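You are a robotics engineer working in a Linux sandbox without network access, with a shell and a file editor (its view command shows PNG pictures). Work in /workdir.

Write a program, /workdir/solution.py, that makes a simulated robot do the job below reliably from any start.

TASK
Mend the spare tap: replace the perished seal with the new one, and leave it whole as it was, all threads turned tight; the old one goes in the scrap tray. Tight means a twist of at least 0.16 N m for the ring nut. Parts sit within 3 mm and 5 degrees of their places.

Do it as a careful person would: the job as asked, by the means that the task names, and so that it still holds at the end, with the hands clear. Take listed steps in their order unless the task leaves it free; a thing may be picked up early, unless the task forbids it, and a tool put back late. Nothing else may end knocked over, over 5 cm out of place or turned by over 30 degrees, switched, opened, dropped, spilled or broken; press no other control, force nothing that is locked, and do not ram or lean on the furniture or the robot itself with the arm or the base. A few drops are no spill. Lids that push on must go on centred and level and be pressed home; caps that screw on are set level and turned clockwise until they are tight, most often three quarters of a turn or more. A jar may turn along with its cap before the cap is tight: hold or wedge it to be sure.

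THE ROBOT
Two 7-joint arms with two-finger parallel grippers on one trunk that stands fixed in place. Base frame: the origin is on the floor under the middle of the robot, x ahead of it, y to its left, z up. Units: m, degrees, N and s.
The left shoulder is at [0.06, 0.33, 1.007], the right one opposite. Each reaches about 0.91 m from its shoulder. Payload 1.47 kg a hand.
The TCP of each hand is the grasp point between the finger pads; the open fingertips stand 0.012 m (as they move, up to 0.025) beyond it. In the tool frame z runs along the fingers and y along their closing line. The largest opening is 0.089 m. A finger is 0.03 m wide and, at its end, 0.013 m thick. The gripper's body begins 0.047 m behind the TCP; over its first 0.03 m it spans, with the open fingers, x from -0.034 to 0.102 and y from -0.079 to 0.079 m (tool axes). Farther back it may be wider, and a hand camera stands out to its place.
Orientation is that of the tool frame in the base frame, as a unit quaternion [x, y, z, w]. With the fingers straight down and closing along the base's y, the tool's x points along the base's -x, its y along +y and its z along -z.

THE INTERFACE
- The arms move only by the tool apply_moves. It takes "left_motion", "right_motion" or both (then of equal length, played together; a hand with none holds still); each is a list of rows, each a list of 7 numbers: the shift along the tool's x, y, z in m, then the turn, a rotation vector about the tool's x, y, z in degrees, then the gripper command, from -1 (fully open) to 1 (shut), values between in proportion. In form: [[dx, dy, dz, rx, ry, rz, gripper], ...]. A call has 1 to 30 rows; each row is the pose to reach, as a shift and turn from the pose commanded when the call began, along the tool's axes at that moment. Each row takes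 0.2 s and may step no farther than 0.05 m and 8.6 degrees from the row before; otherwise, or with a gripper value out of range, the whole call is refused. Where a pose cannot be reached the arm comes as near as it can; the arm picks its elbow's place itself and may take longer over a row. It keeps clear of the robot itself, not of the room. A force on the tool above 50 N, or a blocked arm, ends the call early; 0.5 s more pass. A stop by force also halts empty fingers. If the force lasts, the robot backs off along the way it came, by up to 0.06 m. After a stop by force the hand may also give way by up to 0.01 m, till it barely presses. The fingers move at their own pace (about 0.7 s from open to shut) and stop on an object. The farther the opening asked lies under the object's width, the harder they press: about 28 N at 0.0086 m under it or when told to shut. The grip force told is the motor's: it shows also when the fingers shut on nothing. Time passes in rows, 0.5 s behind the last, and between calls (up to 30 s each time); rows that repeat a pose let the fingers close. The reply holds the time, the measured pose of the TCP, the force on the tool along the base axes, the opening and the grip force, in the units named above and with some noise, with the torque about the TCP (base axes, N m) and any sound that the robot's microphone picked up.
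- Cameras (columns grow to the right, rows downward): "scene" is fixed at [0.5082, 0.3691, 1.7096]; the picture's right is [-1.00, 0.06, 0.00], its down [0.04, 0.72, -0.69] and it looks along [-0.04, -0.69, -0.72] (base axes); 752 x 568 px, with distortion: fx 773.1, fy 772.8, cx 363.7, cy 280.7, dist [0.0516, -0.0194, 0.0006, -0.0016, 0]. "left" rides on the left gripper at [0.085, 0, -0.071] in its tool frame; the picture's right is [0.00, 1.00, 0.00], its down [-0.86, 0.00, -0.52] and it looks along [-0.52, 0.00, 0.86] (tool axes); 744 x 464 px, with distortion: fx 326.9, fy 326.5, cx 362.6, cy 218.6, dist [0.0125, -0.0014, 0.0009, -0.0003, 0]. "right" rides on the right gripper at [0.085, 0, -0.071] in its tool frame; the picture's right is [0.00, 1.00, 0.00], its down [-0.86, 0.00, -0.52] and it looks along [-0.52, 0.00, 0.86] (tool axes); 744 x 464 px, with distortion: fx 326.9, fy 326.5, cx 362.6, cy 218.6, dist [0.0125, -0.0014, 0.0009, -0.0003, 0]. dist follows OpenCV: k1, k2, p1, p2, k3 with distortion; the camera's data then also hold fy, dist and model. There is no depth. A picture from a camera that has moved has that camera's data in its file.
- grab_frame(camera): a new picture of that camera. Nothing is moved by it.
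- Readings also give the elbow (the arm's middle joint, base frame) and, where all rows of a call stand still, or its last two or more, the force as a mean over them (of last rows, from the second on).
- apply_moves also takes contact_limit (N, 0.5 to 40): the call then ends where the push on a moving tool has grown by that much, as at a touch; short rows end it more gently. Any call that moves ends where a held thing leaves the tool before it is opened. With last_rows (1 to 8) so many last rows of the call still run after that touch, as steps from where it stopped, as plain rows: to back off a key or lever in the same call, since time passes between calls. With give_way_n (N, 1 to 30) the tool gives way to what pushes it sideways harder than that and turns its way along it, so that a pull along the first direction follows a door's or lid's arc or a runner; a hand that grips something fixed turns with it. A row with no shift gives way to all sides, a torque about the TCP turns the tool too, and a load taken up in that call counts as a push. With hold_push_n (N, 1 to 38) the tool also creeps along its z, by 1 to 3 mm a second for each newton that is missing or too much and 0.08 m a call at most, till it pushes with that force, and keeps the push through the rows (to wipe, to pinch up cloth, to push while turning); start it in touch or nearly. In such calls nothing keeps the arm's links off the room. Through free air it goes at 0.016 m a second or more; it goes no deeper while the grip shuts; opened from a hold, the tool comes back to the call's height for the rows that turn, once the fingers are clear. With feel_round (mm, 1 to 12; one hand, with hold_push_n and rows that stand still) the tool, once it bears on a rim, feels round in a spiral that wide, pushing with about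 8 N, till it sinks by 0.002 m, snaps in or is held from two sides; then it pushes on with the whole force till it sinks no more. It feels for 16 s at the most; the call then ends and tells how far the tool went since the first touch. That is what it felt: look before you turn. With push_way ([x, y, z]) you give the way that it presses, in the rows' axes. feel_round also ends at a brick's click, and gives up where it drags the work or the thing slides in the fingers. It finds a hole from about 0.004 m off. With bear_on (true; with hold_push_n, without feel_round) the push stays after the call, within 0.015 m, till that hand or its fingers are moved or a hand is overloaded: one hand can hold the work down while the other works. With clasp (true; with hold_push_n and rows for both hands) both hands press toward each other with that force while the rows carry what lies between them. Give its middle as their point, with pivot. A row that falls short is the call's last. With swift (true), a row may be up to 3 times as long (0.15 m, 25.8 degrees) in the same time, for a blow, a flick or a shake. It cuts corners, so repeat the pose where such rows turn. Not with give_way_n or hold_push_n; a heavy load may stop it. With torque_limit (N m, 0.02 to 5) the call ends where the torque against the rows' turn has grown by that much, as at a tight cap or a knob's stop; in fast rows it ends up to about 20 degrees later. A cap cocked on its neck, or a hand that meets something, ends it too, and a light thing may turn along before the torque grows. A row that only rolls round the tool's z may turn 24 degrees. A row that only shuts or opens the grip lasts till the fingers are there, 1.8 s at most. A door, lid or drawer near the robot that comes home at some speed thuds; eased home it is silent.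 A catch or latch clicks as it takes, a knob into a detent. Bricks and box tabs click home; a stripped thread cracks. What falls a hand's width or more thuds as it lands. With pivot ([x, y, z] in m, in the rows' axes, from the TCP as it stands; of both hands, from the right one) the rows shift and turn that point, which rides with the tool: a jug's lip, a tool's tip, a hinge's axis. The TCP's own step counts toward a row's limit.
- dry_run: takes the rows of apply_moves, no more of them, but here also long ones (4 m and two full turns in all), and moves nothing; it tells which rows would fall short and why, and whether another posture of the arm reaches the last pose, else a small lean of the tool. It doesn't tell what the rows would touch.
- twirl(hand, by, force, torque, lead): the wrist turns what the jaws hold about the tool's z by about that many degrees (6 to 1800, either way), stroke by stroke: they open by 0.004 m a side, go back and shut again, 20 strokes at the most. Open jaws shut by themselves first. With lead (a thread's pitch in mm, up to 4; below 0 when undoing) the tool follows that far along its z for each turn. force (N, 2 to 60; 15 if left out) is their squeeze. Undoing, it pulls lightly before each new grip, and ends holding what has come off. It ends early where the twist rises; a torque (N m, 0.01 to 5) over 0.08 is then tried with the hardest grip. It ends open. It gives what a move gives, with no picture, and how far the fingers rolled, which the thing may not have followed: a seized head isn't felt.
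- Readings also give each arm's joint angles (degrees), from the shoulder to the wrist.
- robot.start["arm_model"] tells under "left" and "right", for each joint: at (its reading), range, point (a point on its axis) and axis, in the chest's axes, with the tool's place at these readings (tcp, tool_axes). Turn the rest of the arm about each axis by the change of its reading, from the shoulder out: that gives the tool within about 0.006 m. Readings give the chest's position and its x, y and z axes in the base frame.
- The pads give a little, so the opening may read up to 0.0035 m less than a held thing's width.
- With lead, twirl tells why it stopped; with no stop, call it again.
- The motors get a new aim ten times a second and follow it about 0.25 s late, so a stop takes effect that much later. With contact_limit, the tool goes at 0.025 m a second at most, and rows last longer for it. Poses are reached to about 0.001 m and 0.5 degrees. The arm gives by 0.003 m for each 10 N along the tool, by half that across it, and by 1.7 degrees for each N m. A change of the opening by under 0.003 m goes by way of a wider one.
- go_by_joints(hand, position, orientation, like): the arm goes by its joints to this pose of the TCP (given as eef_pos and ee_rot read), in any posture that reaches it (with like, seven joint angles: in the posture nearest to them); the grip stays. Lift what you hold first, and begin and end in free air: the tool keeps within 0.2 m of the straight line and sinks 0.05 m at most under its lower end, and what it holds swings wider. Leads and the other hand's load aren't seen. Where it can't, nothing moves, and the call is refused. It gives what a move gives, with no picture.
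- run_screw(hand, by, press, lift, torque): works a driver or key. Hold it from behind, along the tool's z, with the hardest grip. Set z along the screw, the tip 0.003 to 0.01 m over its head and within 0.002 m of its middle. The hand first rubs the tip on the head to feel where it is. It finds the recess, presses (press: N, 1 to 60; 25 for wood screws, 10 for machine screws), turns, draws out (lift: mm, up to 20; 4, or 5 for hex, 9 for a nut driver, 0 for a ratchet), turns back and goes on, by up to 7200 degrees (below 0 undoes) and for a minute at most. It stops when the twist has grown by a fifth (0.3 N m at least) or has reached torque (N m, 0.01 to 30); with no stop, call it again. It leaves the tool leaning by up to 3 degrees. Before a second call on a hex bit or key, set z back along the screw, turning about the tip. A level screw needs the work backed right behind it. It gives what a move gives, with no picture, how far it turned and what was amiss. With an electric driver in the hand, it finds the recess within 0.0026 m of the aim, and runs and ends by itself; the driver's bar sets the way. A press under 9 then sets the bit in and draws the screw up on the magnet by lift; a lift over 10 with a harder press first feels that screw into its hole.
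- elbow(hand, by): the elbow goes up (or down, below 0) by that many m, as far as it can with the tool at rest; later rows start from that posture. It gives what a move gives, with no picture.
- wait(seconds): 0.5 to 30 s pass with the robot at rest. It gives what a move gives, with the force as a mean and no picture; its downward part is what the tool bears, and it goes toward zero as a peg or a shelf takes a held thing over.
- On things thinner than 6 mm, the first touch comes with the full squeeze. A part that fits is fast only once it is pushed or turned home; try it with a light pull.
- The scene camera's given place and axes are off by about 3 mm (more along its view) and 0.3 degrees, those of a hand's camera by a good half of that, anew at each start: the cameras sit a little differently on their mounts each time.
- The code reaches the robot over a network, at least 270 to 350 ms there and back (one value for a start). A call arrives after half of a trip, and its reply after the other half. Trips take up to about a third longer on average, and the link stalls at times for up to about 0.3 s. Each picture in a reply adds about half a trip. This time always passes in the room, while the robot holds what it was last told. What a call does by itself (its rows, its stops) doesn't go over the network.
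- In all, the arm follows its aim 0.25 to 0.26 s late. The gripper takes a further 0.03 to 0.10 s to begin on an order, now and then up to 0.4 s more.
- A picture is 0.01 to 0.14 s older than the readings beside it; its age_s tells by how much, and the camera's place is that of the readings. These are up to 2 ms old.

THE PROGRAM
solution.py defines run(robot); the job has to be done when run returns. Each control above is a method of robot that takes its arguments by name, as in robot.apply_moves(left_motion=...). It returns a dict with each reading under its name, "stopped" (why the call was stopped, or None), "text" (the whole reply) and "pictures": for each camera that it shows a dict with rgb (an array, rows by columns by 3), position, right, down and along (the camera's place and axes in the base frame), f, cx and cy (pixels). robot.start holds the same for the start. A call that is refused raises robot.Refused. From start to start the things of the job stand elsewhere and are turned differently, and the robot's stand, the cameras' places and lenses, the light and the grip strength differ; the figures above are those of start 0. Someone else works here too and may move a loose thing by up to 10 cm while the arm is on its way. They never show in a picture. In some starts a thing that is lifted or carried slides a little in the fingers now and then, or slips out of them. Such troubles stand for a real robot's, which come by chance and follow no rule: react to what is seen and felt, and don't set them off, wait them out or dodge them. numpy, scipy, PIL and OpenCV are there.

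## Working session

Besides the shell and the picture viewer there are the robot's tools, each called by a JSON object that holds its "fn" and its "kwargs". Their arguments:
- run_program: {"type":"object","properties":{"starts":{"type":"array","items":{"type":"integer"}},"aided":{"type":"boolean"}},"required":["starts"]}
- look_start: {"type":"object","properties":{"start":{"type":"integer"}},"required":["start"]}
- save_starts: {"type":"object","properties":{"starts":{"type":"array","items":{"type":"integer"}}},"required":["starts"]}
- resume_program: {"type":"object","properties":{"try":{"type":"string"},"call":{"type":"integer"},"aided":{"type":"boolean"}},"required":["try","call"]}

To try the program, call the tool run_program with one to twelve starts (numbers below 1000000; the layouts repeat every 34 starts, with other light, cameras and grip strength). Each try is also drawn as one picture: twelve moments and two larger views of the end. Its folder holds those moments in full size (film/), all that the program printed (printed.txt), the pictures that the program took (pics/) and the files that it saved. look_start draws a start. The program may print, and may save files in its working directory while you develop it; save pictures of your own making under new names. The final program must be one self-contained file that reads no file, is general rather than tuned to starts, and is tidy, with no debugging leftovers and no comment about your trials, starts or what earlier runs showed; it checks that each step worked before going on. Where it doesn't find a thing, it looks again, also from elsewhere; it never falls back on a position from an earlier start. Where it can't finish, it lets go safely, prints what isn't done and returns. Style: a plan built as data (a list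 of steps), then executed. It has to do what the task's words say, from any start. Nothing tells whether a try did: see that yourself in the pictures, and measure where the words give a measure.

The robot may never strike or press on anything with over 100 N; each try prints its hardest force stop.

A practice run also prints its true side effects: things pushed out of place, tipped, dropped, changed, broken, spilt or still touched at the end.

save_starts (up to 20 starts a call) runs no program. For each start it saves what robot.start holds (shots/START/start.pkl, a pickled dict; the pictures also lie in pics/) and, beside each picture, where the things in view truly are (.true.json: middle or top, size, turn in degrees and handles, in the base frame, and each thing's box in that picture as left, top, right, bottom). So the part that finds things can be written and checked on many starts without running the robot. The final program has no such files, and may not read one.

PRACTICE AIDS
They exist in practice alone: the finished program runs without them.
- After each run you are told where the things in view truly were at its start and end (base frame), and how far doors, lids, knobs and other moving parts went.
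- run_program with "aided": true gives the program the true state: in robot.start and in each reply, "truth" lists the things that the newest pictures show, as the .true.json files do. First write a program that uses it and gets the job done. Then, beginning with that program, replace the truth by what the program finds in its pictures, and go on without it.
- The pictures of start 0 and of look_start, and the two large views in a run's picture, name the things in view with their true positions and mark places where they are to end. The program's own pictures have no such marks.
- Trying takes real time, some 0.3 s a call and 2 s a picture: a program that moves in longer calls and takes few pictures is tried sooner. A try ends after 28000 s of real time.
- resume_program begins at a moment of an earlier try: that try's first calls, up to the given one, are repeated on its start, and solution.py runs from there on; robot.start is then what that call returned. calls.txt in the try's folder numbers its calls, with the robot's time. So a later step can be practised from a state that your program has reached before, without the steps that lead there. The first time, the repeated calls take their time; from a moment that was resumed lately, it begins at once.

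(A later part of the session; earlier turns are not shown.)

```bash
cd /workdir; cat src/e_bench.py; sed -n 1,115p src/c_parts.py
```

```text
# ---------------------------------------------------------------- the bench

class Bench:
    """What is known of the things on the worktop, and how pictures put that right."""

    def __init__(self):
        self.parts, self.tap, self.tray = make_parts(), tap_body(), scrap_tray()
        self.worktop = None

    @property
    def axis(self):
        """The point of the worktop under the tap's post."""
        return self.tap.pose[:3, 3]

    def things(self, *but):
        every = self.tap, self.tray, *self.parts.values()
        return [thing for thing in every if thing not in but and thing.pose is not None]

    def columns(self, *but):
        return np.concatenate([thing.columns(thing.pose) for thing in self.things(*but)])

    def gaps(self, points, *but):
        """How far each point is beside and above each column."""
        columns = self.columns(*but)
        return cdist(points[:, :2], columns[:, :2]) - columns[:, 2], points[:, None, 2] - columns[:, 3]

    def seat(self, part):
        return upright(self.axis + UP * (part.seat + part.proud), part.yaw)

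    def height(self, part):
        return part.pose[2, 3] - self.axis[2]

    def lowest(self, thing, where):
        return apply(where, thing.shape.faces)[..., 2].min() - self.axis[2]

    def off_axis(self, thing):
        return np.inf if thing.pose is None else np.hypot(*(thing.pose[:3, 3] - self.axis)[:2])

    def on_post(self, part):
        return self.off_axis(part) < 0.025 and self.height(part) > 0.05

    def seated(self, part):
        """Whether the part lies level at its place; the nut may still be up on its thread."""
        slack = 0.0035 + THREAD_LENGTH * (part.name == "ring nut")
        return self.on_post(part) and tilt_of(part.pose) < 6 and self.height(part) < part.seat + slack

    def over_tray(self, point):
        offset = apply(np.linalg.inv(self.tray.pose), point)
        return (abs(offset[:2]) < np.subtract(TRAY_HALF, 0.02)).all()

    def in_tray(self, part):
        return self.over_tray(part.middle) and part.middle[2] < self.axis[2] + 0.015

    def screens(self, view, thing):
        """Everything else that may hide a thing in a view, as (shape, pose)."""
        return [(each.shape, each.pose) for each in self.things(thing)] + [(finger_shape(view.opening), view.hand)]

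    def settle(self, views, thing, where, spread, axes=np.eye(3), shape=None):
        """Fits a thing near a pose; spread is the doubt in mm and degrees."""
        spread = np.multiply(spread, [0.001] * 3 + [1] * 3)
        return fit(views, shape or thing.shape, where, spread, lambda view: self.screens(view, thing), axes)

    def accept(self, thing, sightings, least=0.6):
        """Believes the best sighting if it is convincing."""
        note_sighting(thing, max(sightings, key=lambda sighting: sighting.merit, default=None))
        convincing = [sighting for sighting in sightings if sighting.merit > least and sighting.edges > 0.55 * least]
        if convincing:
            thing.pose = max(convincing, key=lambda sighting: sighting.merit).pose
        return bool(convincing)

    # ------------------------------------------------------------ on the worktop

    def on_worktop(self, views, thing, where):
        """A sighting near a pose on the worktop; the thing may also lean on something."""
        in_tray = self.tray in self.things(thing) and self.over_tray(apply(where, thing.shape.middle))
        gap = self.lowest(thing, where) - TRAY_FLOOR * in_tray
        if gap < 0.005:
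            where = raised(where, np.clip(gap, 0, 0.0005) - gap)
        turns = 0 if thing.round and abs(where[2, 2]) > 0.9 else 3
        flat = self.settle(views, thing, where, [2.5, 2.5, 0.4, 0, 0, turns])
        if flat.edges > 0.5 or flat.merit < 0.35:
            return flat
        leaning = self.settle(views, thing, raised(flat.pose, 0.003), [3, 3, 3, 8, 8, turns])
        propped = np.maximum(*self.gaps(apply(leaning.pose, thing.shape.spots), thing)).min() < 0.006
        return leaning if propped and leaning.edges > flat.edges + 0.12 and self.possible(thing, leaning.pose) else flat

    def margin(self, points):
        """How far points lie inside the worktop, as far as that is known."""
        return np.inf if self.worktop is None else self.worktop.read(self.worktop.margin, points)

    def possible(self, thing, where):
        """Whether a thing can lie there: neither in the air, nor in the worktop, nor beyond its edge."""
        return self.margin(apply(where, thing.shape.middle)) > -0.03 and -0.003 < self.lowest(thing, where) < 0.04

    def stands_out(self, thing, where):
        """Whether a thing's colour would tell there: the worktop's border is bright, and the tray looks like brass."""
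        middle = apply(where, thing.shape.middle)
        lost_in_tray = "brass" in thing.shape.colours and np.linalg.norm(middle - self.tray.middle) < 0.08
        return self.margin(middle) > 0.015 and not lost_in_tray

    def search(self, views, thing, starts, reach, step, count):
        """Whether the pictures show the thing within reach of one of these poses, leaving out all that is known."""
        def known(view):
            faces = np.concatenate([apply(where, shape.faces) for shape, where in self.screens(view, thing)])
            return faces[faces[..., 2].max(1) > self.axis[2] + 0.007]

        blanked = [view.without(known(view), thing.shape.colours) for view in views]
        likely = candidates(blanked, thing.shape, starts, reach, step)
        likely = (where for where in likely if self.possible(thing, where))
        sightings = [self.on_worktop(views, thing, where) for where in islice(likely, count)]
        return self.accept(thing, [each for each in sightings if each.edges > 0.55 or self.stands_out(thing, each.pose)])

    def seek(self, views, thing, centre, reach):
        """Whether the pictures show the thing, lying in any way, round that point of the worktop."""
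        views = [view for view in views if view.shows(centre)]
        starts = [upright(centre, yaw) @ rest for rest in thing.rests
                  for yaw in ([0] if thing.round and abs(rest[2, 2]) > 0.9 else range(0, 360, 6))]
        return bool(views) and self.search(views, thing, starts, reach, 0.005, 8)

    def confirm(self, views, thing):
        """Whether the pictures show the thing where it is thought to be."""
        if self.on_post(thing):
            sighting = self.settle(views, thing, thing.pose, [0.7, 0.7, 1, 0, 0, 3 * (not thing.round)])
            return sighting.pose[2, 3] > self.seat(thing)[2, 3] - 0.003 and self.accept(thing, [sighting])
        return thing.pose is not None and self.search(views, thing, [thing.pose], 0.008, 0.002, 1)

    # ------------------------------------------------------------ on the post

    def along_post(self, views, part):
        """Whether the pictures show the part on the post, at its place or caught higher up."""
        yaw, turns = (0, 0) if part.round else (bearing(part.pose[:3, 0]), 3)
        seat = self.seat(part)[:3, 3]
        home = self.settle(views, part, upright(seat, yaw), [0.7, 0.7, 1, 0, 0, turns])
        tilts = (0, 0), *product([15], range(0, 360, 60)), *product([35], range(0, 360, 30))
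        starts = [upright(np.r_[seat[:2], level], yaw) @ pose(axes=turn(heading(way) * tilt))
                  for level in np.arange(seat[2] + 0.003, self.axis[2] + SPINDLE_TOP + 0.004, 0.004) for tilt, way in tilts]
        caught = [self.settle(views, part, where, [1.5, 1.5, 2, 5, 5, turns])
                  for where in islice(candidates(views, part.shape, starts, 0.005), 5)]
        caught = [each for each in caught if each.merit > home.merit + 0.12 and each.pose[2, 3] > home.pose[2, 3] + 0.003]
        return self.accept(part, [each for each in (home, *caught) if each.pose[2, 3] > seat[2] - 0.003])

    def sight_heading(self, views, part):
        """Whether the pictures show which way the seated spout or handle points."""
        starts = [self.seat(part) @ upright(0, yaw) for yaw in range(0, 360, 5)]
        where = next(candidates(views, part.shape, starts, 0))
        return self.accept(part, [self.settle(views, part, where, [0.7, 0.7, 0.7, 0, 0, 2])], least=0.5)

    def sight_post(self, view, held):
        """Moves the tap, with what is on it, to where this picture shows the top of its post."""
        top = UP * POST_TOP
        sighting = self.settle([view], self.tap, self.tap.pose, [1, 1, 0, 0.3, 0.3, 0])
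        shift = (apply(sighting.pose, top) - apply(self.tap.pose, top)) * [1, 1, 0]
        note_post(self, shift, sighting)
        if sighting.edges > 0.25 and np.linalg.norm(shift) < 0.004:
            for thing in self.tap, *filter(self.on_post, self.things(self.tap, held)):
                thing.pose = pose(shift) @ thing.pose

    def in_fingers(self, view, part, gripped):
        """Whether the picture shows the held part, which may have slid or tipped from where it was gripped."""
        def settle(*spread):
            return self.settle([view], part, gripped, spread, view.hand[:3, :3], part.close_up)

        turns = 2 * (not part.round)
        steady = settle(1.5, 0.7, 1, 0, 0, turns)
        sizes = [2.5] if steady.edges > 0.5 else [2.5, 5, 8]
        slid = [settle(size, 0.7, size, size / 2, 2 * size, turns * size / 2) for size in sizes]
        slid = [each for each in slid if each.edges > steady.edges + 0.03
                and np.linalg.norm(six_of(np.linalg.inv(steady.pose) @ each.pose) * ([1200] * 3 + [1] * 3)) > 4.2]
        return self.accept(part, [steady, *slid], least=0.53)

    def take_stock(self, views, stand):
        """Finds the tap with the parts on it and the things beside it, and maps the worktop."""
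        parts = self.parts
        self.tap.pose = upright(stand)
        for name, spread in ("tap", 5), ("shroud", 1.5):
            thing = parts.get(name, self.tap)
            sighting = self.settle(views, thing, self.seat(thing), [spread, spread, 0, 0, 0, 0])
            self.tap.pose = raised(sighting.pose, -thing.seat)
        for part in parts.values():
            if part.round and part.name != "new seal":
                part.pose = self.seat(part)
        for part in parts["handle"], parts["spout"]:
            if not self.sight_heading(views, part):
                raise Setback(f"the tap's {part.name} is not to be seen")
            part.yaw = bearing(part.pose[:3, 0])
            part.pose = self.seat(part)
        self.tap.pose = upright(self.axis, parts["spout"].yaw)
        points = grid(self.axis + UP * 0.008, 0.4, 0.004)
        for thing in self.tray, parts["new seal"]:
            shades = np.sort([view.sample(view.tints[thing.shape.colours[0]], points) for view in views], 0)
            peak = points.reshape(-1, 3)[blur(shades[-3], 5).argmax()]
            self.seek(views, thing, peak - UP * 0.008, 0.03)
        self.worktop = Worktop(views, self.axis)
# ---------------------------------------------------------------- the tap and its parts

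@dataclass(eq=False)
class Thing:
    """Something on the worktop. Its frame lies at the bottom of its bore, with x along its lever or tube."""

    name: str
    shape: Shape
    bulk: list              # upright columns (x, y, radius, top) that enclose it
    width: float = 0.0      # where the fingers hold it
    bite: float = 0.0       # height of the fingertips over its underside
    seat: float = 0.0       # height of its place on the tap over the worktop
    round: bool = True
    rests: list = field(default_factory=lambda: [np.eye(4)])    # the ways it can lie, the upright one first
    snaps: bool = False     # whether it is a push fit
    close_up: Shape = None  # a finer shape, if more shows of it in the fingers
    pose: np.ndarray = None
    yaw: float = 0.0        # its heading on the tap
    proud: float = 0.0      # how far over its seat it comes to rest on the post, unless it is screwed on

    @property
    def middle(self):
        return apply(self.pose, self.shape.middle)

    @property
    def tipped(self):
        return tilt_of(self.pose) > 40

    def columns(self, where):
        """Upright columns (x, y, radius, top) in the base frame that enclose the thing at that pose."""
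        if tilt_of(where) > 40:
            return np.insert(apply(where, self.shape.spots[:120]) + UP * 0.002, 2, 0.005, 1)
        bulk = np.array(self.bulk)
        tops = apply(where, bulk[:, [0, 1, 3]])
        return np.c_[tops[:, :2], bulk[:, 2], tops[:, 2] + bulk[:, 2] * np.sin(np.radians(tilt_of(where)))]


POST_TOP, SPINDLE_TOP = 0.133, 0.167
THREAD_PITCH, THREAD_LENGTH, TIGHT = 0.0015, 0.009, 0.16
TUBE_RISE, TUBE_GRIP = 10, np.array([0.055, 0, 0.024])
TRAY_HALF, TRAY_FLOOR, TRAY_RIM = (0.06, 0.045), 0.004, 0.022


def ring(colour, inner, outer, height):
    return colour, lathe((inner, 0.5), (outer, 0.5), (outer, height), (inner, height))


def tap_body():
    shape = Shape(("red", lathe((0, 3), (53.5, 3), (53.5, 13), (45, 22), (33.5, 25), (33.5, 36), (0, 36))),
                  ("chrome", lathe((0, 36), (24, 36), (24, 60), (0, 60))),
                  ("brass", lathe((0, 60), (15.5, 60), (15.5, 112), (17, 112), (17, 133), (0, 133))),
                  ("blue", lathe((0, 133), (14.5, 133), (14.5, 143.5), (0, 143.5))),
                  ("white", block((-4.4, -4.4, 143.5), (4.4, 4.4, 168))))
    bulk = [(0, 0, 0.056, 0.03), (0, 0, 0.033, 0.04), (0, 0, 0.024, 0.06), (0, 0, 0.017, 0.143), (0, 0, 0.007, SPINDLE_TOP),
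            (-0.06, 0, 0.007, 0.025), *((-0.074, y, 0.007, 0.025) for y in (0, -0.014, -0.028, -0.042))]
    return Thing("tap", shape, bulk, round=False)


def scrap_tray():
    angles = np.add.outer([0, 90, 180, 270], [0, 30, 60, 90]).ravel()
    corners = np.repeat([[1, 1, 0], [-1, 1, 0], [-1, -1, 0], [1, -1, 0]], 4, 0) * [0.0485, 0.0335, 0]
    outer, inner = corners + heading(angles) * 0.0115, corners + heading(angles) * 0.0085
    rows = [outer / 100, outer, outer + UP * TRAY_RIM, inner + UP * TRAY_RIM, inner + UP * 0.006, inner / 100 + UP * 0.004]
    rim = np.linspace(outer, np.roll(outer, 1, 0), 17).reshape(-1, 3)
    bulk = [(x, y, 0.004, TRAY_RIM) for x, y, _ in rim[np.unique(np.rint(rim / 0.005), axis=0, return_index=True)[1]]]
    return Thing("scrap tray", Shape(("yellow", np.array(rows))), bulk, round=False)


def grounded(shape, axes):
    """The pose that has a shape, so turned, touch a level floor under its middle."""
    return pose(np.r_[-(axes @ shape.middle)[:2], -(shape.faces @ axes[2]).min()], axes)


def lying(shape, *downs):
    """Poses of a shape on the floor, with each of these directions of it pointing down."""
    return [grounded(shape, Rotation.align_vectors(-UP, down)[0].as_matrix()) for down in downs]


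def plain_ring(name, colour, bite, seat, inner=18, outer=24, height=8):
    shape = Shape(ring(colour, inner, outer, height))
    return Thing(name, shape, [(0, 0, outer / 1000, height / 1000)], outer / 500, bite, seat,
                 rests=[np.eye(4), *lying(shape, (0, 1, 0))])


def handle_shape(slope, lever):
    dot = lathe((0, 25), (2.3, 25), (2.3, 26), (0, 26), sides=12)
    return Shape(("chrome", lathe((0, 0), (19, 0), (18.3, 21.5), (9, 24.3), (0, 25.3))),
                 ("chrome", apply(nudge([0.012, 0, 0, 0, -slope, 0]), lever)),
                 ("blue", dot + [0, 0.004, 0]), ("red", dot - [0, 0.004, 0]))


def make_parts():
    handle = handle_shape(7.7, block((0, -8, 17.5), (77, 8, 22.5)))
    shroud = Shape((["white"] + ["chrome"] * 3 + ["white"] * 3,
                    lathe((25.5, 0), (28, 0), (28, 25), (22, 31), (8.5, 31), (8.5, 26), (25.5, 22))))
    spout = Shape(ring("chrome", 18, 24.5, 42), ("chrome", pipe(10.5, (22, 0, 20.5), (63, 0, 23.5))),
                  ("chrome", pipe(10.5, (59, 0, 22.7), (140.5, 0, 55.3), round_end=True)),
                  ("chrome", pipe(11, (140.5, 0, 15), (140.5, 0, 47))))
    lever = [(x, 0, 0.012, 0.033) for x in (0.025, 0.042, 0.059, 0.076)]
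    tube = [(x, 0, 0.012, 0.026 + 0.3 * x) for x in np.arange(0.035, 0.145, 0.015)]
    parts = [
        Thing("handle", handle, [(0, 0, 0.019, 0.03), *lever], 0.038, 0.003, 0.153, False,
              lying(handle, (0, 0, -1), (0.13, 1, 0), (0.13, -1, 0), (-0.08, 0, 1), (0.36, 0, -1)), snaps=True,
              close_up=handle_shape(8.6, block((0, -8.3, 17.2), (77, 8.3, 22.2), chamfer=1.45))),
        Thing("shroud", shroud, [(0, 0, 0.028, 0.031)], 0.056, 0.005, 0.120,
              rests=lying(shroud, (0, 0, -1), (0, 0, 1), (0, 1, 0)), snaps=True),
        plain_ring("ring nut", "brass", 0.003, 0.1185, 18.2, 23, 14),
        plain_ring("slip ring", "white", 0.0015, 0.110),
        Thing("spout", spout, [(0, 0, 0.0245, 0.042), *tube], 0.021, 0.0, 0.068, False,
              lying(spout, (0.12, 0, -1), (0.1, 1, 0), (0.1, -1, 0), (-0.145, 0, 1))),
        plain_ring("old seal", "brown", 0.0012, 0.060),
        plain_ring("new seal", "blue", 0.0015, 0.060),
    ]
    return {part.name: part for part in parts}
```

```bash
cd /workdir; cat src/g_handler.py; python3 dev/pic.py 049_start568 270 348 6; cp /tmp/a.png /tmp/a1.png; cat dev/pic.py
```

```text
# ---------------------------------------------------------------- handling the parts

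class Handler(Scout):
    """Takes parts up and puts them down, by sight and by touch."""

    def __init__(self, robot):
        super().__init__(robot)
        self.first_hold = None      # the part's pose in the tool frame when it was gripped
        self.makeshift = False      # whether the grip is only good for standing the part up again
        self.berth = None           # the pose on the worktop that is kept for the spout

    def hand_for(self, where):
        """The hand's pose that has the held part at that pose."""
        return where @ np.linalg.inv(self.hold)

    @staticmethod
    def landing(part, hold, width, lean=63):
        """The best pose on a level floor in which a hand that may lean so far can leave a part, and how unsteady it is."""
        goal = hold[:3, :3] @ part.rests[0][2, :3]
        ups = np.r_[[goal], unit(grid(-UP, 2.0, 0.2).reshape(-1, 3))]
        if part.round:      # let go halfway between standing and lying, it would topple right over
            halfway = (ups @ goal > -0.05) & (ups @ goal < 0.77)
            ups[halfway] = unit(unit(ups - np.outer(ups @ goal, goal)) - 0.05 * goal)[halfway]
        hand = np.r_[hand_points(width), hand_points(width + 0.014)]
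        room = (hand @ ups.T).min(0) - (apply(hold, part.shape.spots) @ ups.T).min(0)
        tilts = np.degrees(np.arccos(np.clip(ups @ goal, -1, 1)))
        if not part.round:      # a lever that points upwards pulls the part to its feet; failing that, it goes on its side
            tilts -= 30 * (ups - goal) @ hold[:3, 0]
            sides = np.array([hold[:3, :3] @ rest[2, :3] for rest in part.rests[1:3]])
            tilts = np.where(tilts < 45, tilts, 60 + cdist(ups, sides).min(1) * 60)
        awkward = 10 * abs(ups[:, 1]) + 5 * ups[:, 2] + 1e3 * (ups[:, 2] > -heading(lean)[0])
        index = np.argmin(tilts + awkward + 1e5 * np.maximum(-0.002 - room, 0))
        return lying(part.shape, -ups[index] @ hold[:3, :3])[0], tilts[index]

    def choose_grip(self, part):
        """The hand's pose for taking a part up; the fingers open for it with the next move."""
        def sunk(hand, width):
            return self.bench.axis[2] - apply(hand, hand_points(width))[:, 2].min()

        def options(cost, width, hands):
            if sunk(hands[0], width) < 0:
                for play, extra in (0.018, 0), (0.009, 0.006):
                    yield Option(cost + 0.2 * self.strain(hands[0]) + extra, hands, width, play)

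        def proper():
            places = [part.pose] + ([] if part.round else [self.bench.seat(part)])
            for cost, grip in grips(part):
                yield from options(cost, part.width, [place @ grip for place in places])

        def makeshift():
            for width, grip in pinches(part):
                hand = part.pose @ grip
                if hand[2, 2] < -0.5 and self.arm.reaches(hand) and sunk(hand, width) < 0.006:
                    rise = max(sunk(hand, width) + 0.001, 0)
                    doubt = self.landing(part, np.linalg.inv(raised(hand, rise)) @ part.pose, width)[1]
                    yield from options(3e-4 * doubt + rise, width, [raised(hand, rise)])

        chosen, self.makeshift = self.best([] if part.tipped else proper(), part), False
        if chosen.room < -0.002 and not self.bench.seated(part):
            other = self.best(makeshift(), part)
            if other.room > chosen.room + 0.002:
                chosen, self.makeshift = other, True
        if not chosen.hands:
            raise Setback(f"the {part.name} is out of reach")
        self.width = chosen.width
        self.arm.ask_opening(chosen.width + chosen.play)
        return chosen.hands[0]

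    def choose_spot(self, part, hold, rest, unsteady=False):
        """The hand's pose that leaves a part so held on bare worktop, well apart from everything else."""
        bench, spout = self.bench, self.bench.parts["spout"]
        kept_free = [] if part is spout else [spout.columns(bench.seat(spout)), spout.columns(self.berth)]
        inside_tray = [np.r_[bench.tray.middle[:2], min(TRAY_HALF), 0]]
        columns, bulk = np.concatenate([bench.columns(part), inside_tray, *kept_free]), np.array(part.bulk)

        def space(points):
            beside = cdist(points[:, :2], columns[:, :2]) - columns[:, 2]
            return np.minimum(beside.min(1), bench.margin(points) - 0.015)

        def options(indices):
            for index, yaw in product(indices, np.arange(0, 360, 30) + 13 * len(self.failures)):
                stand = upright(spots[index], yaw) @ rest
                hands = [stand @ grip]
                if not part.round and tilt_of(rest) < 40:
                    hands.append(upright(spots[index], bearing(stand[:3, 0])) @ part.rests[0] @ next_grip)
                if all(map(self.arm.reaches, hands)) and self.arm.stretch(raised(hands[0], 0.15)) < 0.635:
                    room = (space(apply(stand, bulk[:, [0, 1, 3]])) - bulk[:, 2]).min()
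                    if room > 0.012:
                        cost = costs[index] + 0.2 * max(roomy - room, 0) + 0.5 * self.strain(hands[0])
                        yield Option(cost, hands, part.width, 0.018)

        grip, next_grip = np.linalg.inv(hold), next(grips(part))[1]
        roomy = 0.11 if unsteady else 0.055
        spots = grid(bench.axis, 0.36, 0.015).reshape(-1, 3)
        spots = spots[(space(spots) > 0.025) & (bench.worktop.read(bench.worktop.brink, spots) > 0.09 * unsteady)]
        far = np.linalg.norm((spots - self.arm.shoulder)[:, :2], axis=1) - 0.58
        exposed = (0.26 if part.snaps else 0.16) - bench.worktop.read(bench.worktop.brink, spots)
        costs = (0.05 * np.linalg.norm(spots - bench.axis, axis=1)
                 + 0.1 * np.maximum([far, exposed, 0.12 - bench.margin(spots)], 0).sum(0))
        likely = np.argsort(costs + 0.2 * np.maximum(roomy + 0.025 - space(spots), 0))
        for start in range(0, len(likely), 300):
            for hand in self.best(options(likely[start:start + 300]), part, 0.002).hands:
                return hand
        raise Setback(f"there is no room for the {part.name}")

    def keep_berth(self):
        """Keeps a place free for the spout, which needs the most room and comes off late."""
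        spout = self.bench.parts["spout"]
        hold = np.linalg.inv(next(grips(spout))[1])
        self.berth = self.choose_spot(spout, hold, spout.rests[0]) @ hold

    def choose_drop(self, part):
        """The hand's pose that leaves the held ring in the tray, dipped if the hand would meet the rim."""
        middle, options = self.bench.tray.pose[:3, 3] + UP * TRAY_FLOOR, []
        for yaw, dip in product(range(0, 360, 15), range(0, 50, 10)):
            across = self.hand_for(upright(0, yaw))[:3, 1]
            stand = pose(middle + UP * part.width / 2 * np.sin(np.radians(dip)), turn(-across * dip) @ turn(UP * yaw))
            options.append(Option(dip * 1e-4 + self.strain(self.hand_for(stand)), [self.hand_for(stand)], self.width))
        chosen = self.best(options, part)
        if not chosen.hands:
            raise Setback("the scrap tray is out of reach")
        return chosen.hands[0]

    # ------------------------------------------------------------ gripping and letting go

    @property
    def gripping(self):
        return max(self.width - 0.007, 0.001) < self.arm.opening < self.width + 0.004

    def close_on(self, part, hand):
        """Shuts the fingers, which centre the part between them."""
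        self.arm.set_opening(0)
        if not self.gripping:
            raise Setback(f"the fingers missed the {part.name}")
        self.held, self.hold = part, np.linalg.inv(self.arm.measured) @ part.pose
        self.hold[1, 3] = (np.linalg.inv(hand) @ part.pose)[1, 3]
        self.first_hold = self.hold

    def grip(self, part):
        hand = self.arrive(part, lambda: self.choose_grip(part))
        if self.arm.aim[2, 3] > hand[2, 3] + 0.06 and self.clearance(hand, self.width + 0.018, part) > 0:
            self.arm.move(raised(hand, 0.045), rest=0)
        if self.arm.stops_short(hand, 4, 0.003):
            raise Setback(f"something is in the way of the {part.name}")
        self.close_on(part, hand)

    def check_hold(self):
        self.held.pose = self.arm.measured @ self.hold
        if not self.gripping:
            raise Setback(f"the {self.held.name} slipped out of the fingers")

    def measure_hold(self):
        """Sees how the part lies in the fingers; gives the picture."""
        self.check_hold()
        view = self.look()
        if self.bench.in_fingers(view, self.held, view.hand @ self.first_hold):
            self.hold = np.linalg.inv(view.hand) @ self.held.pose
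        pads = UP * (fingertip(self.width) - 0.005)
        slide = self.hold @ np.linalg.inv(self.first_hold)
        self.makeshift |= np.linalg.norm(apply(slide, pads) - pads) > 0.007 or np.linalg.norm(six_of(slide)[3:]) > 20
        note_hold(self, view)
        return view

    def release(self):
        part, self.held = self.held, None
        part.pose = self.arm.measured @ self.hold
        self.arm.set_opening(self.width + 0.014)
        if self.makeshift:
            self.arm.move(self.arm.aim @ pose(UP * -0.035), pace=0.015)
        self.arm.move(self.over(self.arm.aim), pace=0.02)

    def set_down(self, hand):
        """Lowers the held part from over that pose of the hand until it touches, and lets go."""
        self.arm.move(raised(hand, 0.018), pace=0.02, rest=0)
        early = self.arm.stops_short(raised(hand, -0.008), 2.5, 0.0135)
        self.check_hold()
        if early and len(self.failures) < 3:
            raise Setback(f"the {self.held.name} touches down too early")
        self.release()

    def put_aside(self, part):
        for lean in 63, 50, 30:
            rest, doubt = self.landing(part, self.hold, self.width, lean)
            with suppress(Setback):
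                hand = self.choose_spot(part, self.hold, rest, unsteady=doubt > 10)
                break
        else:
            raise Setback(f"there is no room for the {part.name}")
        self.travel(self.over(hand))
        self.set_down(hand)
        if doubt > 10:
            self.hunt(part)
        else:
            self.locate(part)

    # ------------------------------------------------------------ along the post

    def held_fast(self, pull):
        """Whether the gripped part resists a pull."""
        return self.arm.feel(raised(self.arm.aim, 0.008), pull)

    def centre_by_touch(self):
        """Brings the held part's bore midway between the places where it touches the post."""
        for way in heading(swing_and_yaw(self.arm.aim)[1] + np.array([0, 90])):
            start, touches = self.arm.aim, []
            for side in 1, -1:
                self.arm.feel(pose(way * side * 0.006) @ start, 1.5, 0.001)
                touches.append((self.arm.measured - start)[:3, 3] @ way)
            note("   touches", np.multiply(touches, 1000))
            self.arm.move(pose(way * np.mean(touches)) @ start)

    def lift(self, part):
        if not self.bench.on_post(part):
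            self.arm.move(self.over(self.arm.aim), pace=0.015)
            return
        for _ in range(3):
            if not self.arm.slide(self.over(self.arm.aim), 30 if part.snaps else 5):
                return
            self.check_hold()
            self.arm.feel(raised(self.arm.aim, -0.003), 3, 0.001)
            self.centre_by_touch()
        raise Setback(f"the {part.name} catches on the post")

    def line_up(self, part, height):
        """Brings the held part over the post, by a picture that shows both; gives the hand's pose at that height."""
        def hand_at(yaw):
            return self.hand_for(upright(self.bench.axis + UP * height, yaw))

        yaws = range(0, 360, 15) if part.round else [part.yaw]
        chosen = self.best([Option(self.strain(hand_at(yaw)), [hand_at(yaw)], self.width) for yaw in yaws], part)
        if not chosen.hands:
            self.makeshift = True
            raise Setback(f"the {part.name} cannot be put on in this grip")
        yaw, top = bearing((chosen.hands[0] @ self.hold)[:3, 0]), self.over(chosen.hands[0])
        beside = [self.over(pose(heading(swing_and_yaw(top)[1] + side) * 0.055) @ top) for side in (90, -90)]
        self.travel(min(beside, key=lambda hand: (not self.arm.reaches(hand), self.arm.stretch(hand))))
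        self.bench.sight_post(self.measure_hold(), part)
        if self.makeshift:
            raise Setback(f"the {part.name} has shifted in the fingers")
        self.arm.move(self.over(hand_at(yaw)), pace=0.02)
        return hand_at(yaw)

    def thread_on(self, part, height):
        """Lowers the held part over the post to that height; where it catches, the hand feels for the way."""
        hand = self.line_up(part, height)
        note_aim(self, hand)
        for _ in range(4):
            self.arm.feel(raised(hand, -0.004), 3, 0.002)
            short = (self.arm.measured - hand)[2, 3]
            if short < 0.0032 or self.arm.snapped:
                break
            self.arm.feel_round(8 if part.snaps else 4)
            hand = raised(self.arm.aim, (hand - self.arm.aim)[2, 3])
            if (self.arm.aim - hand)[2, 3] > short - 0.0015:
                break
        note_aim(self, hand)
        self.check_hold()
        if self.bench.height(part) > height + 0.0032 and not self.arm.snapped:
            raise Setback(f"the {part.name} catches on the post")

    def press_home(self, part):
        """Pushes, and harder if no snap is heard; the arm's give makes some 2 N of each millimetre."""
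        for depth in 0.004, 0.009:
            start = self.arm.aim
            self.arm.move(raised(start, -depth), pace=0.002)
            self.arm.move(raised(start, -0.001), pace=0.002, rest=1)
            if self.arm.snapped:
                return
        raise Setback(f"the {part.name} does not snap on")

    # ------------------------------------------------------------ the thread

    def rewind(self, nut, end, height):
        """Lets go of the nut, rolls the wrist to one end of its range and grips again with the fingertips so high."""
        self.held = None
        self.arm.set_opening(nut.width + 0.012)
        self.arm.roll(end * self.arm.ROLL_LIMIT - self.arm.wrist_roll)
        nut.pose = upright(self.bench.axis + UP * self.bench.height(nut))
        hand = tool(self.bench.axis + UP * (height + fingertip(nut.width)), swing_and_yaw(self.arm.aim)[1])
        self.arm.move(hand)
        self.close_on(nut, hand)

    def unscrew(self, nut):
        for stroke in range(12):
            if not self.held_fast(6):
                nut.proud = THREAD_LENGTH
                return
            self.rewind(nut, 1, self.bench.height(nut) + nut.bite)
            if stroke == 0:
                self.arm.roll(-20, pace=2)
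            degrees = -self.arm.ROLL_LIMIT - self.arm.wrist_roll
            self.arm.roll(degrees, degrees / 360 * THREAD_PITCH)
            nut.pose = raised(nut.pose, -degrees / 360 * THREAD_PITCH)
        raise Setback("the ring nut does not come free")

    def snug(self):
        """Turns on by small steps; gives the twist if that rises well beyond what tight means."""
        twists = []
        while len(twists) < 20 and self.arm.wrist_roll < self.arm.ROLL_LIMIT + 2:
            self.arm.roll(2)
            twists.append(self.arm.reading("torque")[2])
            twist = np.mean(twists[-2:])
            if len(twists) > 1 and not 0.06 < twist < 1.5 * TIGHT:
                return twist if twist > TIGHT else None
        return np.mean(twists[-6:]) if len(twists) > 10 and np.mean(twists[-6:]) > 1.2 * TIGHT else None

    def screw_on(self, nut):
        """One stroke, slow near the thread's end; gives the twist if the nut has come tight."""
        self.rewind(nut, -1, nut.seat + 0.0045)
        nut.proud = 0.0
        for _ in range(8):
            start = self.arm.wrist_roll
            if start > self.arm.ROLL_LIMIT - 25:
                break
            pace = 23 if self.bench.height(nut) > nut.seat + 0.0035 else 6.2
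            degrees = min(self.arm.ROLL_LIMIT - start, 27.5 * pace)
            stopped = self.arm.roll(degrees, pace=pace, hold_push_n=3, torque_limit=0.1)
            nut.pose = raised(nut.pose, (start - self.arm.wrist_roll) / 360 * THREAD_PITCH)
            twist = self.snug() if stopped else None
            if twist:
                return twist
        return None
import sys,glob,cv2,numpy as np
run=sys.argv[1]; a,b=int(sys.argv[2]),int(sys.argv[3]); cols=int(sys.argv[4]) if len(sys.argv)>4 else 3
calls=[l.split() for l in open(f'/workdir/runs/{run}/calls.txt') if 'grab_frame' in l]
pics=[p for p in sorted(glob.glob(f'/workdir/runs/{run}/pics/*.png')) if '/000_' not in p]
ims=[]
for c,p in zip(calls,pics):
    if a<=int(c[0])<=b:
        im=cv2.imread(p); im=cv2.resize(im,None,fx=1800/cols/im.shape[1],fy=1800/cols/im.shape[1],interpolation=cv2.INTER_AREA)
        cv2.putText(im,f'{c[0]} {c[1]}s',(5,20),0,0.7,(0,255,0),2); ims.append(im)
while len(ims)%cols: ims.append(0*ims[0])
cv2.imwrite('/tmp/a.png',np.vstack([np.hstack(ims[i:i+cols]) for i in range(0,len(ims),cols)]))
```

View /tmp/a1.png

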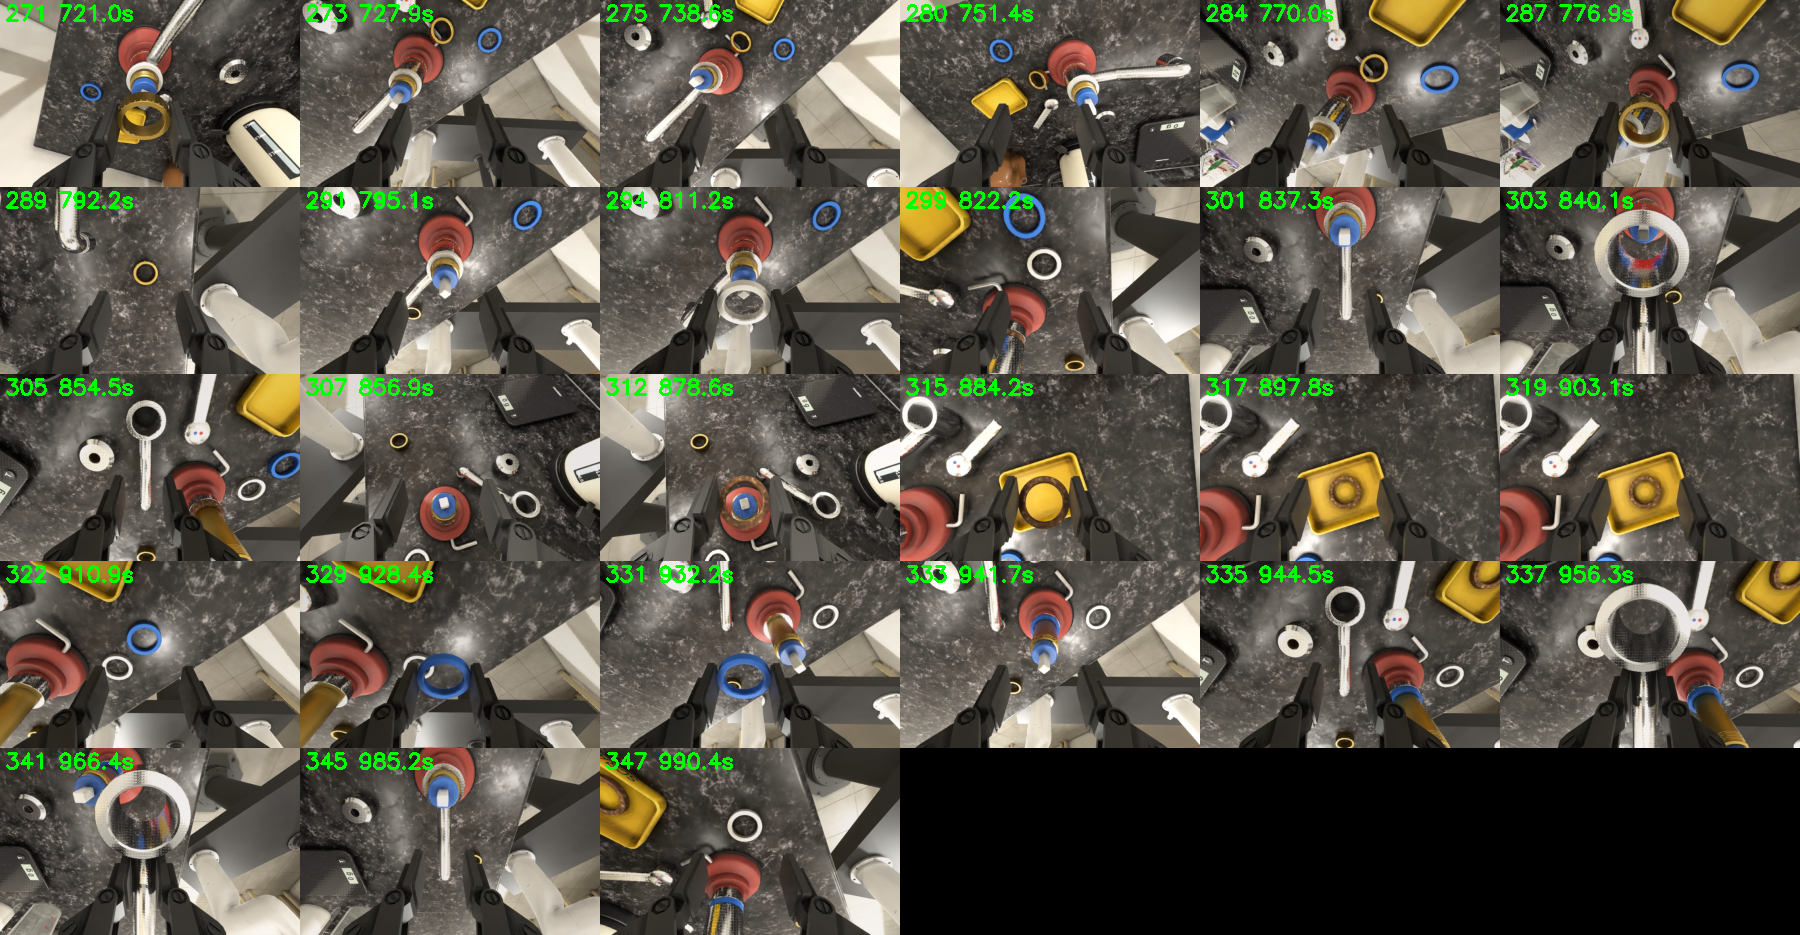

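```bash
cd /workdir/runs/049_start568; wc -l calls.txt; grep -c grab_frame calls.txt; ls pics/*.png | wc -l; ls pics/*.png | head -8; ls pics/*.png | tail -4; cat pics/050_left.json | head -c 900; echo; tail -3 calls.txt; ls film
```

```text
1048 calls.txt
322
325
pics/000_left.png
pics/000_right.png
pics/000_scene.png
pics/005_left.png
pics/008_left.png
pics/010_left.png
pics/013_left.png
pics/017_left.png
pics/991_left.png
pics/993_left.png
pics/995_left.png
pics/998_left.png

1046 3336.8 s apply_moves
1047 3338.3 s apply_moves
1048 3344.0 s apply_moves
00_0s.png
01_80s.png
02_175s.png
03_296s.png
04_467s.png
05_728s.png
06_1126s.png
07_1407s.png
08_1746s.png
09_2173s.png
10_2825s.png
11_3344s.pngcat: pics/050_left.json: No such file or directory
```

```bash
cd /workdir; sed -i "s|sorted(glob.glob(f'/workdir/runs/{run}/pics/\*.png'))|sorted(glob.glob(f'/workdir/runs/{run}/pics/*.png'),key=lambda p:int(p.split('/')[-1].split('_')[0]))|" dev/pic.py; python3 dev/pic.py 049_start568 225 345 6; cp /tmp/a.png /tmp/a1.png; cat runs/049_start568/pics/300_left.json; echo; awk '$1>=225 && $1<=300' runs/049_start568/calls.txt | awk '{printf "%s:%s:%s  ", $1,$2,substr($4,1,2)}'; echo; sed -n 1,175p src/bb_shape.py; sed -n 1,77p src/b_view.py; ls dev
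```

```text
225:595.5:ap  226:597.1:ap  227:598.6:ap  228:598.9:gr  229:601.2:go  230:605.3:ap  231:605.7:gr  232:612.6:ap  233:614.6:ap  234:616.2:go  235:618.0:ap  236:618.3:gr  237:627.3:ap  238:627.6:gr  239:629.9:ap  240:631.5:ap  241:635.1:ap  242:636.9:ap  243:640.1:ap  244:640.5:gr  245:647.4:ap  246:647.7:gr  247:650.3:ap  248:656.2:ap  249:657.4:ap  250:659.2:ap  251:659.5:gr  252:664.9:ap  253:665.2:gr  254:670.9:ap  255:674.3:ap  256:674.6:gr  257:679.2:ap  258:680.7:ap  259:681.1:gr  260:686.9:ap  261:688.8:ap  262:689.2:gr  263:693.5:ap  264:693.8:gr  265:699.7:ap  266:700.0:gr  267:706.4:ap  268:706.8:gr  269:718.7:ap  270:720.7:ap  271:721.0:gr  272:727.5:ap  273:727.9:gr  274:738.2:ap  275:738.6:gr  276:744.0:ap  277:746.0:go  278:747.4:go  279:751.0:ap  280:751.4:gr  281:764.5:ap  282:766.4:go  283:769.7:ap  284:770.0:gr  285:772.5:go  286:776.5:ap  287:776.9:gr  288:791.9:ap  289:792.2:gr  290:794.7:ap  291:795.1:gr  292:807.0:go  293:810.9:ap  294:811.2:gr  295:816.5:ap  296:818.2:go  297:819.6:go  298:821.9:ap  299:822.2:gr  300:836.9:ap  
# ---------------------------------------------------------------- shapes and how they show in pictures

def lathe(*profile, sides=36):
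    """Rows of corners of a turned body, from its profile (radius, height) in mm."""
    round_about = heading(np.linspace(0, 360, sides, endpoint=False))
    return np.array([max(radius, 0.1) * round_about + UP * height for radius, height in profile]) / 1000


def block(low, high, chamfer=0):
    """Rows of corners of a box between two corners in mm; its top may be chamfered."""
    square, half = np.array([[1, -1, 0], [1, 1, 0], [-1, 1, 0], [-1, -1, 0]]), np.subtract(high, low) / 2
    top = [(half, half[2] - chamfer), (half - chamfer, half[2])] if chamfer else [(half, half[2])]
    levels = (half / 100, -half[2]), (half, -half[2]), *top, (half / 100, half[2])
    return (np.array([square * size + UP * level for size, level in levels]) + half + low) / 1000


def pipe(radius, start, end, round_end=False):
    """Rows of corners of a round bar between two points in mm."""
    way = np.subtract(end, start)
    dome = heading(np.array([0, 30, 60, 90]))[:, :2] if round_end else np.array([[1, 0], [0, 0]])
    rows = lathe((0, 0), (radius, 0), *(dome * radius + [0, np.linalg.norm(way)]), sides=20)
    return apply(pose(np.divide(start, 1000), Rotation.align_vectors(way, UP)[0].as_matrix()), rows)


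class Shape:
    """A surface of four-cornered faces, made from bodies (colour, rows of corners)."""

    def __init__(self, *bodies):
        faces, colours, ends, pairs = [], [], [], []
        for colour, rows in bodies:
            beside, above = np.roll(rows, -1, 1), np.roll(rows, -1, 0)
            index = len(colours) + np.arange(rows[..., 0].size).reshape(rows.shape[:2])
            faces += [*np.stack([rows, beside, np.roll(beside, -1, 0), above], 2).reshape(-1, 4, 3)]
            colours += [*np.repeat(np.broadcast_to(colour, len(rows)), rows.shape[1])]
            for axis, other in enumerate((beside, above)):
                ends += [*np.stack([rows, other], 2).reshape(-1, 2, 3)]
                pairs += [*np.stack([index, np.roll(index, 1, axis)], 2).reshape(-1, 2)]
        self.faces, self.colours, ends = np.array(faces), np.array(colours), np.array(ends)
        spans = np.cross(self.faces[:, 2] - self.faces[:, 0], self.faces[:, 3] - self.faces[:, 1])
        self.normals = unit(spans)
        counts = np.ceil(np.linalg.norm(ends[:, 1] - ends[:, 0], axis=1) / 0.0045 - 0.1).astype(int)
        shares = np.concatenate([(np.arange(count) + 0.5) / count for count in counts])[:, None]
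        starts, ways = np.repeat(ends[:, 0], counts, 0), np.repeat(ends[:, 1] - ends[:, 0], counts, 0)
        self.marks, self.strokes = starts + shares * ways, ways / np.repeat(counts, counts)[:, None]
        self.pairs = np.repeat(pairs, counts, 0)
        dice, areas = np.random.default_rng(0), np.linalg.norm(spans, axis=1)
        self.spotted = dice.choice(len(areas), 300, p=areas / areas.sum())
        self.spots = np.einsum("nk,nki->ni", dice.dirichlet([1.5] * 4, 300), self.faces[self.spotted])
        self.middle = self.spots.mean(0)


def hidden(view, points, things):
    """Which points lie behind a face of the things (shape, pose)."""
    pixels = view.project(points)
    gone = np.zeros(len(points), bool)
    for shape, where in things:
        faces, normals = apply(where, shape.faces), shape.normals @ where[:3, :3].T
        corners, levels = view.project(faces), (faces[:, 0] * normals).sum(1)
        near = ((corners.max(1) > pixels.min(0)) & (corners.min(1) < pixels.max(0))).all(1)
        near &= normals @ view.pose[:3, 3] > levels
        corners = corners[near]
        covered = points @ normals[near].T < levels[near] - 0.0006
        for start, end in zip(corners.transpose(1, 0, 2), np.roll(corners, -1, 1).transpose(1, 0, 2)):
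            outward = (end - start) @ [[0, 1], [-1, 0]]
            covered &= pixels @ outward.T <= (start * outward).sum(1)
        gone |= covered.any(1)
    return gone


class Outline:
    """The edges and colours that a shape at a pose should show in one view, with other things before it."""

    def __init__(self, view, shape, where, others=None):
        self.view = view
        normals = shape.normals @ where[:3, :3].T
        sight = unit(view.pose[:3, 3] - apply(where, shape.faces.mean(1)))
        facing = (normals * sight).sum(1)
        # Bare metal is bright only where it mirrors the ceiling rather than the dark worktop.
        mirrored = np.clip((2 * facing * normals[:, 2] - sight[:, 2]) / 0.3, 0.15, 1)
        light = np.where(np.isin(shape.colours, ("chrome", "brass")), mirrored, 1) * (facing > 0)
        one, other = shape.pairs.T
        crease = (normals[one] * normals[other]).sum(1) < 0.85
        contrast = np.maximum(abs(light[one] - light[other]), 0.5 * crease * np.minimum(light[one], light[other]))
        shown = np.flatnonzero(contrast > 0.07)
        lit = np.flatnonzero((light * (facing > 0.2))[shape.spotted] > 0.7)
        marks, spots = apply(where, shape.marks[shown]), apply(where, shape.spots[lit])
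        points, count = np.r_[marks, spots], len(marks)
        seen = own = ~hidden(view, points, [(shape, where)])
        if others is not None:
            seen = own & view.shows(points) & ~hidden(view, points, others)
        along = (view.project(marks + shape.strokes[shown] @ where[:3, :3].T) - view.project(marks)) @ [1, 1j]
        weights, across = contrast[shown] * abs(along), -(along / (abs(along) + 1e-9)) ** 2
        self.whole, self.part = weights[own[:count]].sum(), weights[seen[:count]].sum()
        self.marks = marks[seen[:count]]
        self.wanted = (np.c_[across.real, across.imag] * weights[:, None])[seen[:count]]
        colours = shape.colours[shape.spotted[lit]]
        self.spots = {colour: spots[seen[count:] & (colours == colour)] for colour in set(colours[seen[count:]])}

    def thinned(self):
        """The outline with just enough points for a wide search."""
        weights = np.linalg.norm(self.wanted, axis=1)
        kept = np.searchsorted(np.cumsum(weights), (np.arange(60) + 0.5) / 60 * weights.sum())
        self.marks, self.wanted = self.marks[kept], unit(self.wanted[kept]) * self.part / 60
        self.spots = {colour: spots[::4] for colour, spots in self.spots.items()}
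        return self

    def match(self, moves, width):
        """For each movement, the length of outline that lies on edges, and the share of the colours that show."""
        def at(image, points):
            return self.view.sample(image, points @ moves[:, :3, :3].transpose(0, 2, 1) + moves[:, None, :3, 3])

        if len(self.marks) < 5:
            return np.zeros((2, len(moves)))
        edges = np.einsum("nki,ki->n", at(self.view.edges[width], self.marks), self.wanted)
        colours = sum(at(self.view.tints[colour], spots).sum(1) for colour, spots in self.spots.items())
        return np.array([edges, 0 * edges + colours * self.part / max(sum(map(len, self.spots.values())), 1)])


@dataclass
class Sighting:
    """How well a shape at a pose agrees with the pictures, each from 0 to about 1."""

    pose: np.ndarray
    edges: float
    colour: float
    visible: float

    @property
    def merit(self):
        return (self.edges + 0.4 * self.colour) * min(1.0, 1.6 * self.visible) * min(1.0, 0.4 + 2 * self.colour)


def agreement(outlines, moves, width):
    """The agreement of edges and of colours for each movement."""
    total = sum(outline.part for outline in outlines) + 1e-9
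    return np.concatenate([sum(outline.match(batch, width) for outline in outlines)
                           for batch in np.array_split(moves, len(moves) // 2000 + 1)], 1) / total


def fit(views, shape, where, spread, others, axes=np.eye(3)):
    """Settles a shape on the pictures' edges; spread is the doubt about its shifts and turns along the axes."""
    dice, spread = np.random.default_rng(0), np.array(spread, float)
    frame, matt = pose(apply(where, shape.middle), axes), "chrome" not in shape.colours
    mean, scatter, found = np.zeros(6), np.eye(6), where
    for width, rounds in (2, 3), (1, 3), (0, 7):
        outlines = [Outline(view, shape, found, others(view)) for view in views]
        undo = where @ np.linalg.inv(found)
        for _ in range(rounds):
            tries = dice.multivariate_normal(mean, scatter, 25 * np.count_nonzero(spread) ** 2 // 2 + 30)
            edges, colour = agreement(outlines, nudges(tries * spread, frame) @ undo, width)
            merits = edges + (0.1 + 0.15 * width * matt) * colour - 0.004 * (tries ** 2).sum(1)
            best = tries[np.argsort(merits)[-len(tries) // 7:]]
            scatter = 0.1 * scatter + 0.9 * (best - mean).T @ (best - mean) / len(best)
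            mean = best.mean(0)
        found = nudges(mean[None] * spread, frame)[0] @ where
    outlines = [Outline(view, shape, found, others(view)) for view in views]
    visible = max(outline.part / (outline.whole + 1e-9) for outline in outlines)
    return Sighting(found, *agreement(outlines, np.eye(4)[None], 0)[:, 0], visible)


def candidates(views, shape, starts, reach, step=0.005):
    """The likeliest distinct poses among the starts, each shifted about the level by up to reach."""
    shifts = grid(np.zeros(3), reach, step).reshape(-1, 3)
    moves = nudges(np.c_[shifts, 0 * shifts], np.eye(4))
    ranked = []
    for where in starts:
        edges, colour = agreement([Outline(view, shape, where).thinned() for view in views], moves, 2)
        merits = edges + 0.4 * colour
        ranked += [(merits[index], moves[index] @ where) for index in np.argsort(merits)[-40:]]
    kept = []
    for _, where in sorted(ranked, key=lambda each: -each[0]):
        spots = apply(where, shape.spots[:20])
        if all(abs(spots - other).max() > 0.018 for other in kept):
            kept.append(spots)
            yield where
# ---------------------------------------------------------------- pictures

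class View:
    """A white-balanced picture with the camera that took it."""

    def __init__(self, picture):
        axes = np.transpose([picture["right"], picture["down"], picture["along"]])
        self.pose = self.given = pose(picture["position"], axes)     # as it truly is, and as it is said to be
        self.focal = np.array([picture["f"], picture["fy"]])
        self.middle = np.array([picture["cx"], picture["cy"]])
        self.dist = picture["dist"]
        self.hand = self.opening = None     # of the hand that carries the camera
        rgb = picture["rgb"].astype(np.float32)
        light = rgb.mean(2, keepdims=True)
        exposed = (light[..., 0] > 25) & (light[..., 0] < 235)
        self.rgb = rgb / np.median((rgb / (light + 1e-3))[exposed], 0)
        self.shade = np.log(self.rgb.mean(2) + 15)

    def project(self, points):
        local = (points - self.pose[:3, 3]) @ self.pose[:3, :3]
        x, y = np.moveaxis(local[..., :2] / np.maximum(local[..., 2:], 1e-3), -1, 0)
        k1, k2, p1, p2, _ = self.dist
        r = np.minimum(x * x + y * y, 3)
        gain = 1 + k1 * r + k2 * r * r + 2 * p1 * y + 2 * p2 * x
        return np.stack([x * gain + p2 * r, y * gain + p1 * r], -1) * self.focal + self.middle

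    def shows(self, points):
        pixels = self.project(points)
        return ((pixels > 2) & (pixels < np.array(self.shade.shape[::-1]) - 3)).all(-1)

    def sample(self, image, points, outside=0.0):
        """The image's values where a two-dimensional array of points shows."""
        pixels = self.project(points).astype(np.float32)
        return cv2.remap(image, pixels, None, cv2.INTER_LINEAR, borderValue=[outside] * 3)

    def texture(self, points):
        """The fine grain on a grid of points, with strong edges damped."""
        flat = self.sample(self.shade, points, np.nan)
        return np.tanh(np.nan_to_num(blur(flat, 0.8) - blur(flat, 3)) / 0.08)

    @cached_property
    def tints(self):
        """How much each pixel is of each colour, from 0 to 1."""
        r, g, b = cv2.split(blur(self.rgb, 0.7))
        warmth, hue = (r - b) / (r + 20), (g - b) / (abs(r - b) + 10)
        amounts = {
            "red": np.minimum((r - g) / (r + 20) - 0.2, 0.6 - 1.6 * hue) / 0.25,
            "blue": ((b - r) / (b + 20) - 0.15) / 0.3,
            "yellow": np.minimum((g - b) / (g + 20) - 0.2, (g - 0.55 * r) / (r + 20) * 3) / 0.3,
            "brass": np.maximum(np.minimum((g - b) / (g + 20) - 0.03, g / 200 - 0.3) / 0.15, (g - 205) / 30),
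            "brown": np.min([warmth - 0.1, 0.86 - g / (r + 1), 0.55 - hue, hue - 0.08], 0) / 0.1,
            "white": np.minimum((g - 85) / 50, 2.5 - 10 * abs(warmth)),
        }
        amounts["chrome"] = amounts["white"]
        return {colour: np.clip(amount, 0, 1) for colour, amount in amounts.items()}

    @cached_property
    def edges(self):
        """Edges as vectors at twice their angle, so that both senses agree; sharp first, then ever wider."""
        soft = np.sqrt(blur(self.rgb, 0.7) + 10)
        slopes = ((cv2.Sobel(soft, -1, 1, 0) + 1j * cv2.Sobel(soft, -1, 0, 1)) ** 2).mean(2)
        slopes /= cv2.dilate(abs(slopes), np.ones((3, 3))) + 2.0
        sharp = np.dstack([slopes.real, slopes.imag]).astype(np.float32)
        return {width: blur(sharp, sigma) * float(np.hypot(1, sigma / 0.9)) for width, sigma in enumerate((0.4, 1.2, 2.5))}

    def without(self, faces, colours):
        """The view for a wide search for these colours, blank where the faces show."""
        cover = np.zeros(self.shade.shape, np.uint8)
        for corners in np.rint(self.project(faces[self.shows(faces).any(1)])).astype(np.int32):
            cv2.fillConvexPoly(cover, corners, 1)
        free = 1 - cv2.dilate(cover, np.ones((7, 7)))
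        rest = copy(self)
        rest.edges = {2: self.edges[2] * free[..., None]}
        rest.tints = {colour: self.tints[colour] * free for colour in set(colours)}
        return rest


a1.py
acc.py
acc2.py
calshape.py
cam.py
coax.txt
count
cramp.py
data.py
e1.py
e2.py
e3.py
e4.py
e5.py
ed.py
fall.py
faultlist.py
faults.py
force_straight.py
hooks.py
kin.py
lg.sh
lib0.py
lint.py
m1.py
maps
mem.py
mock.py
mont.py
off.py
params.json
pic.py
probe.py
reg.py
regc.py
s1.py
shp.py
stubs.py
sum.sh
t1.py
t2.py
t3.py
t4.py
tcol.py
tfp.py
thold.py
tseek.py
v1
v2
vz.py
x1.py
x2.py
x3.py
x4.py
xbase.py
xl.shcat: runs/049_start568/pics/300_left.json: No such file or directory
```

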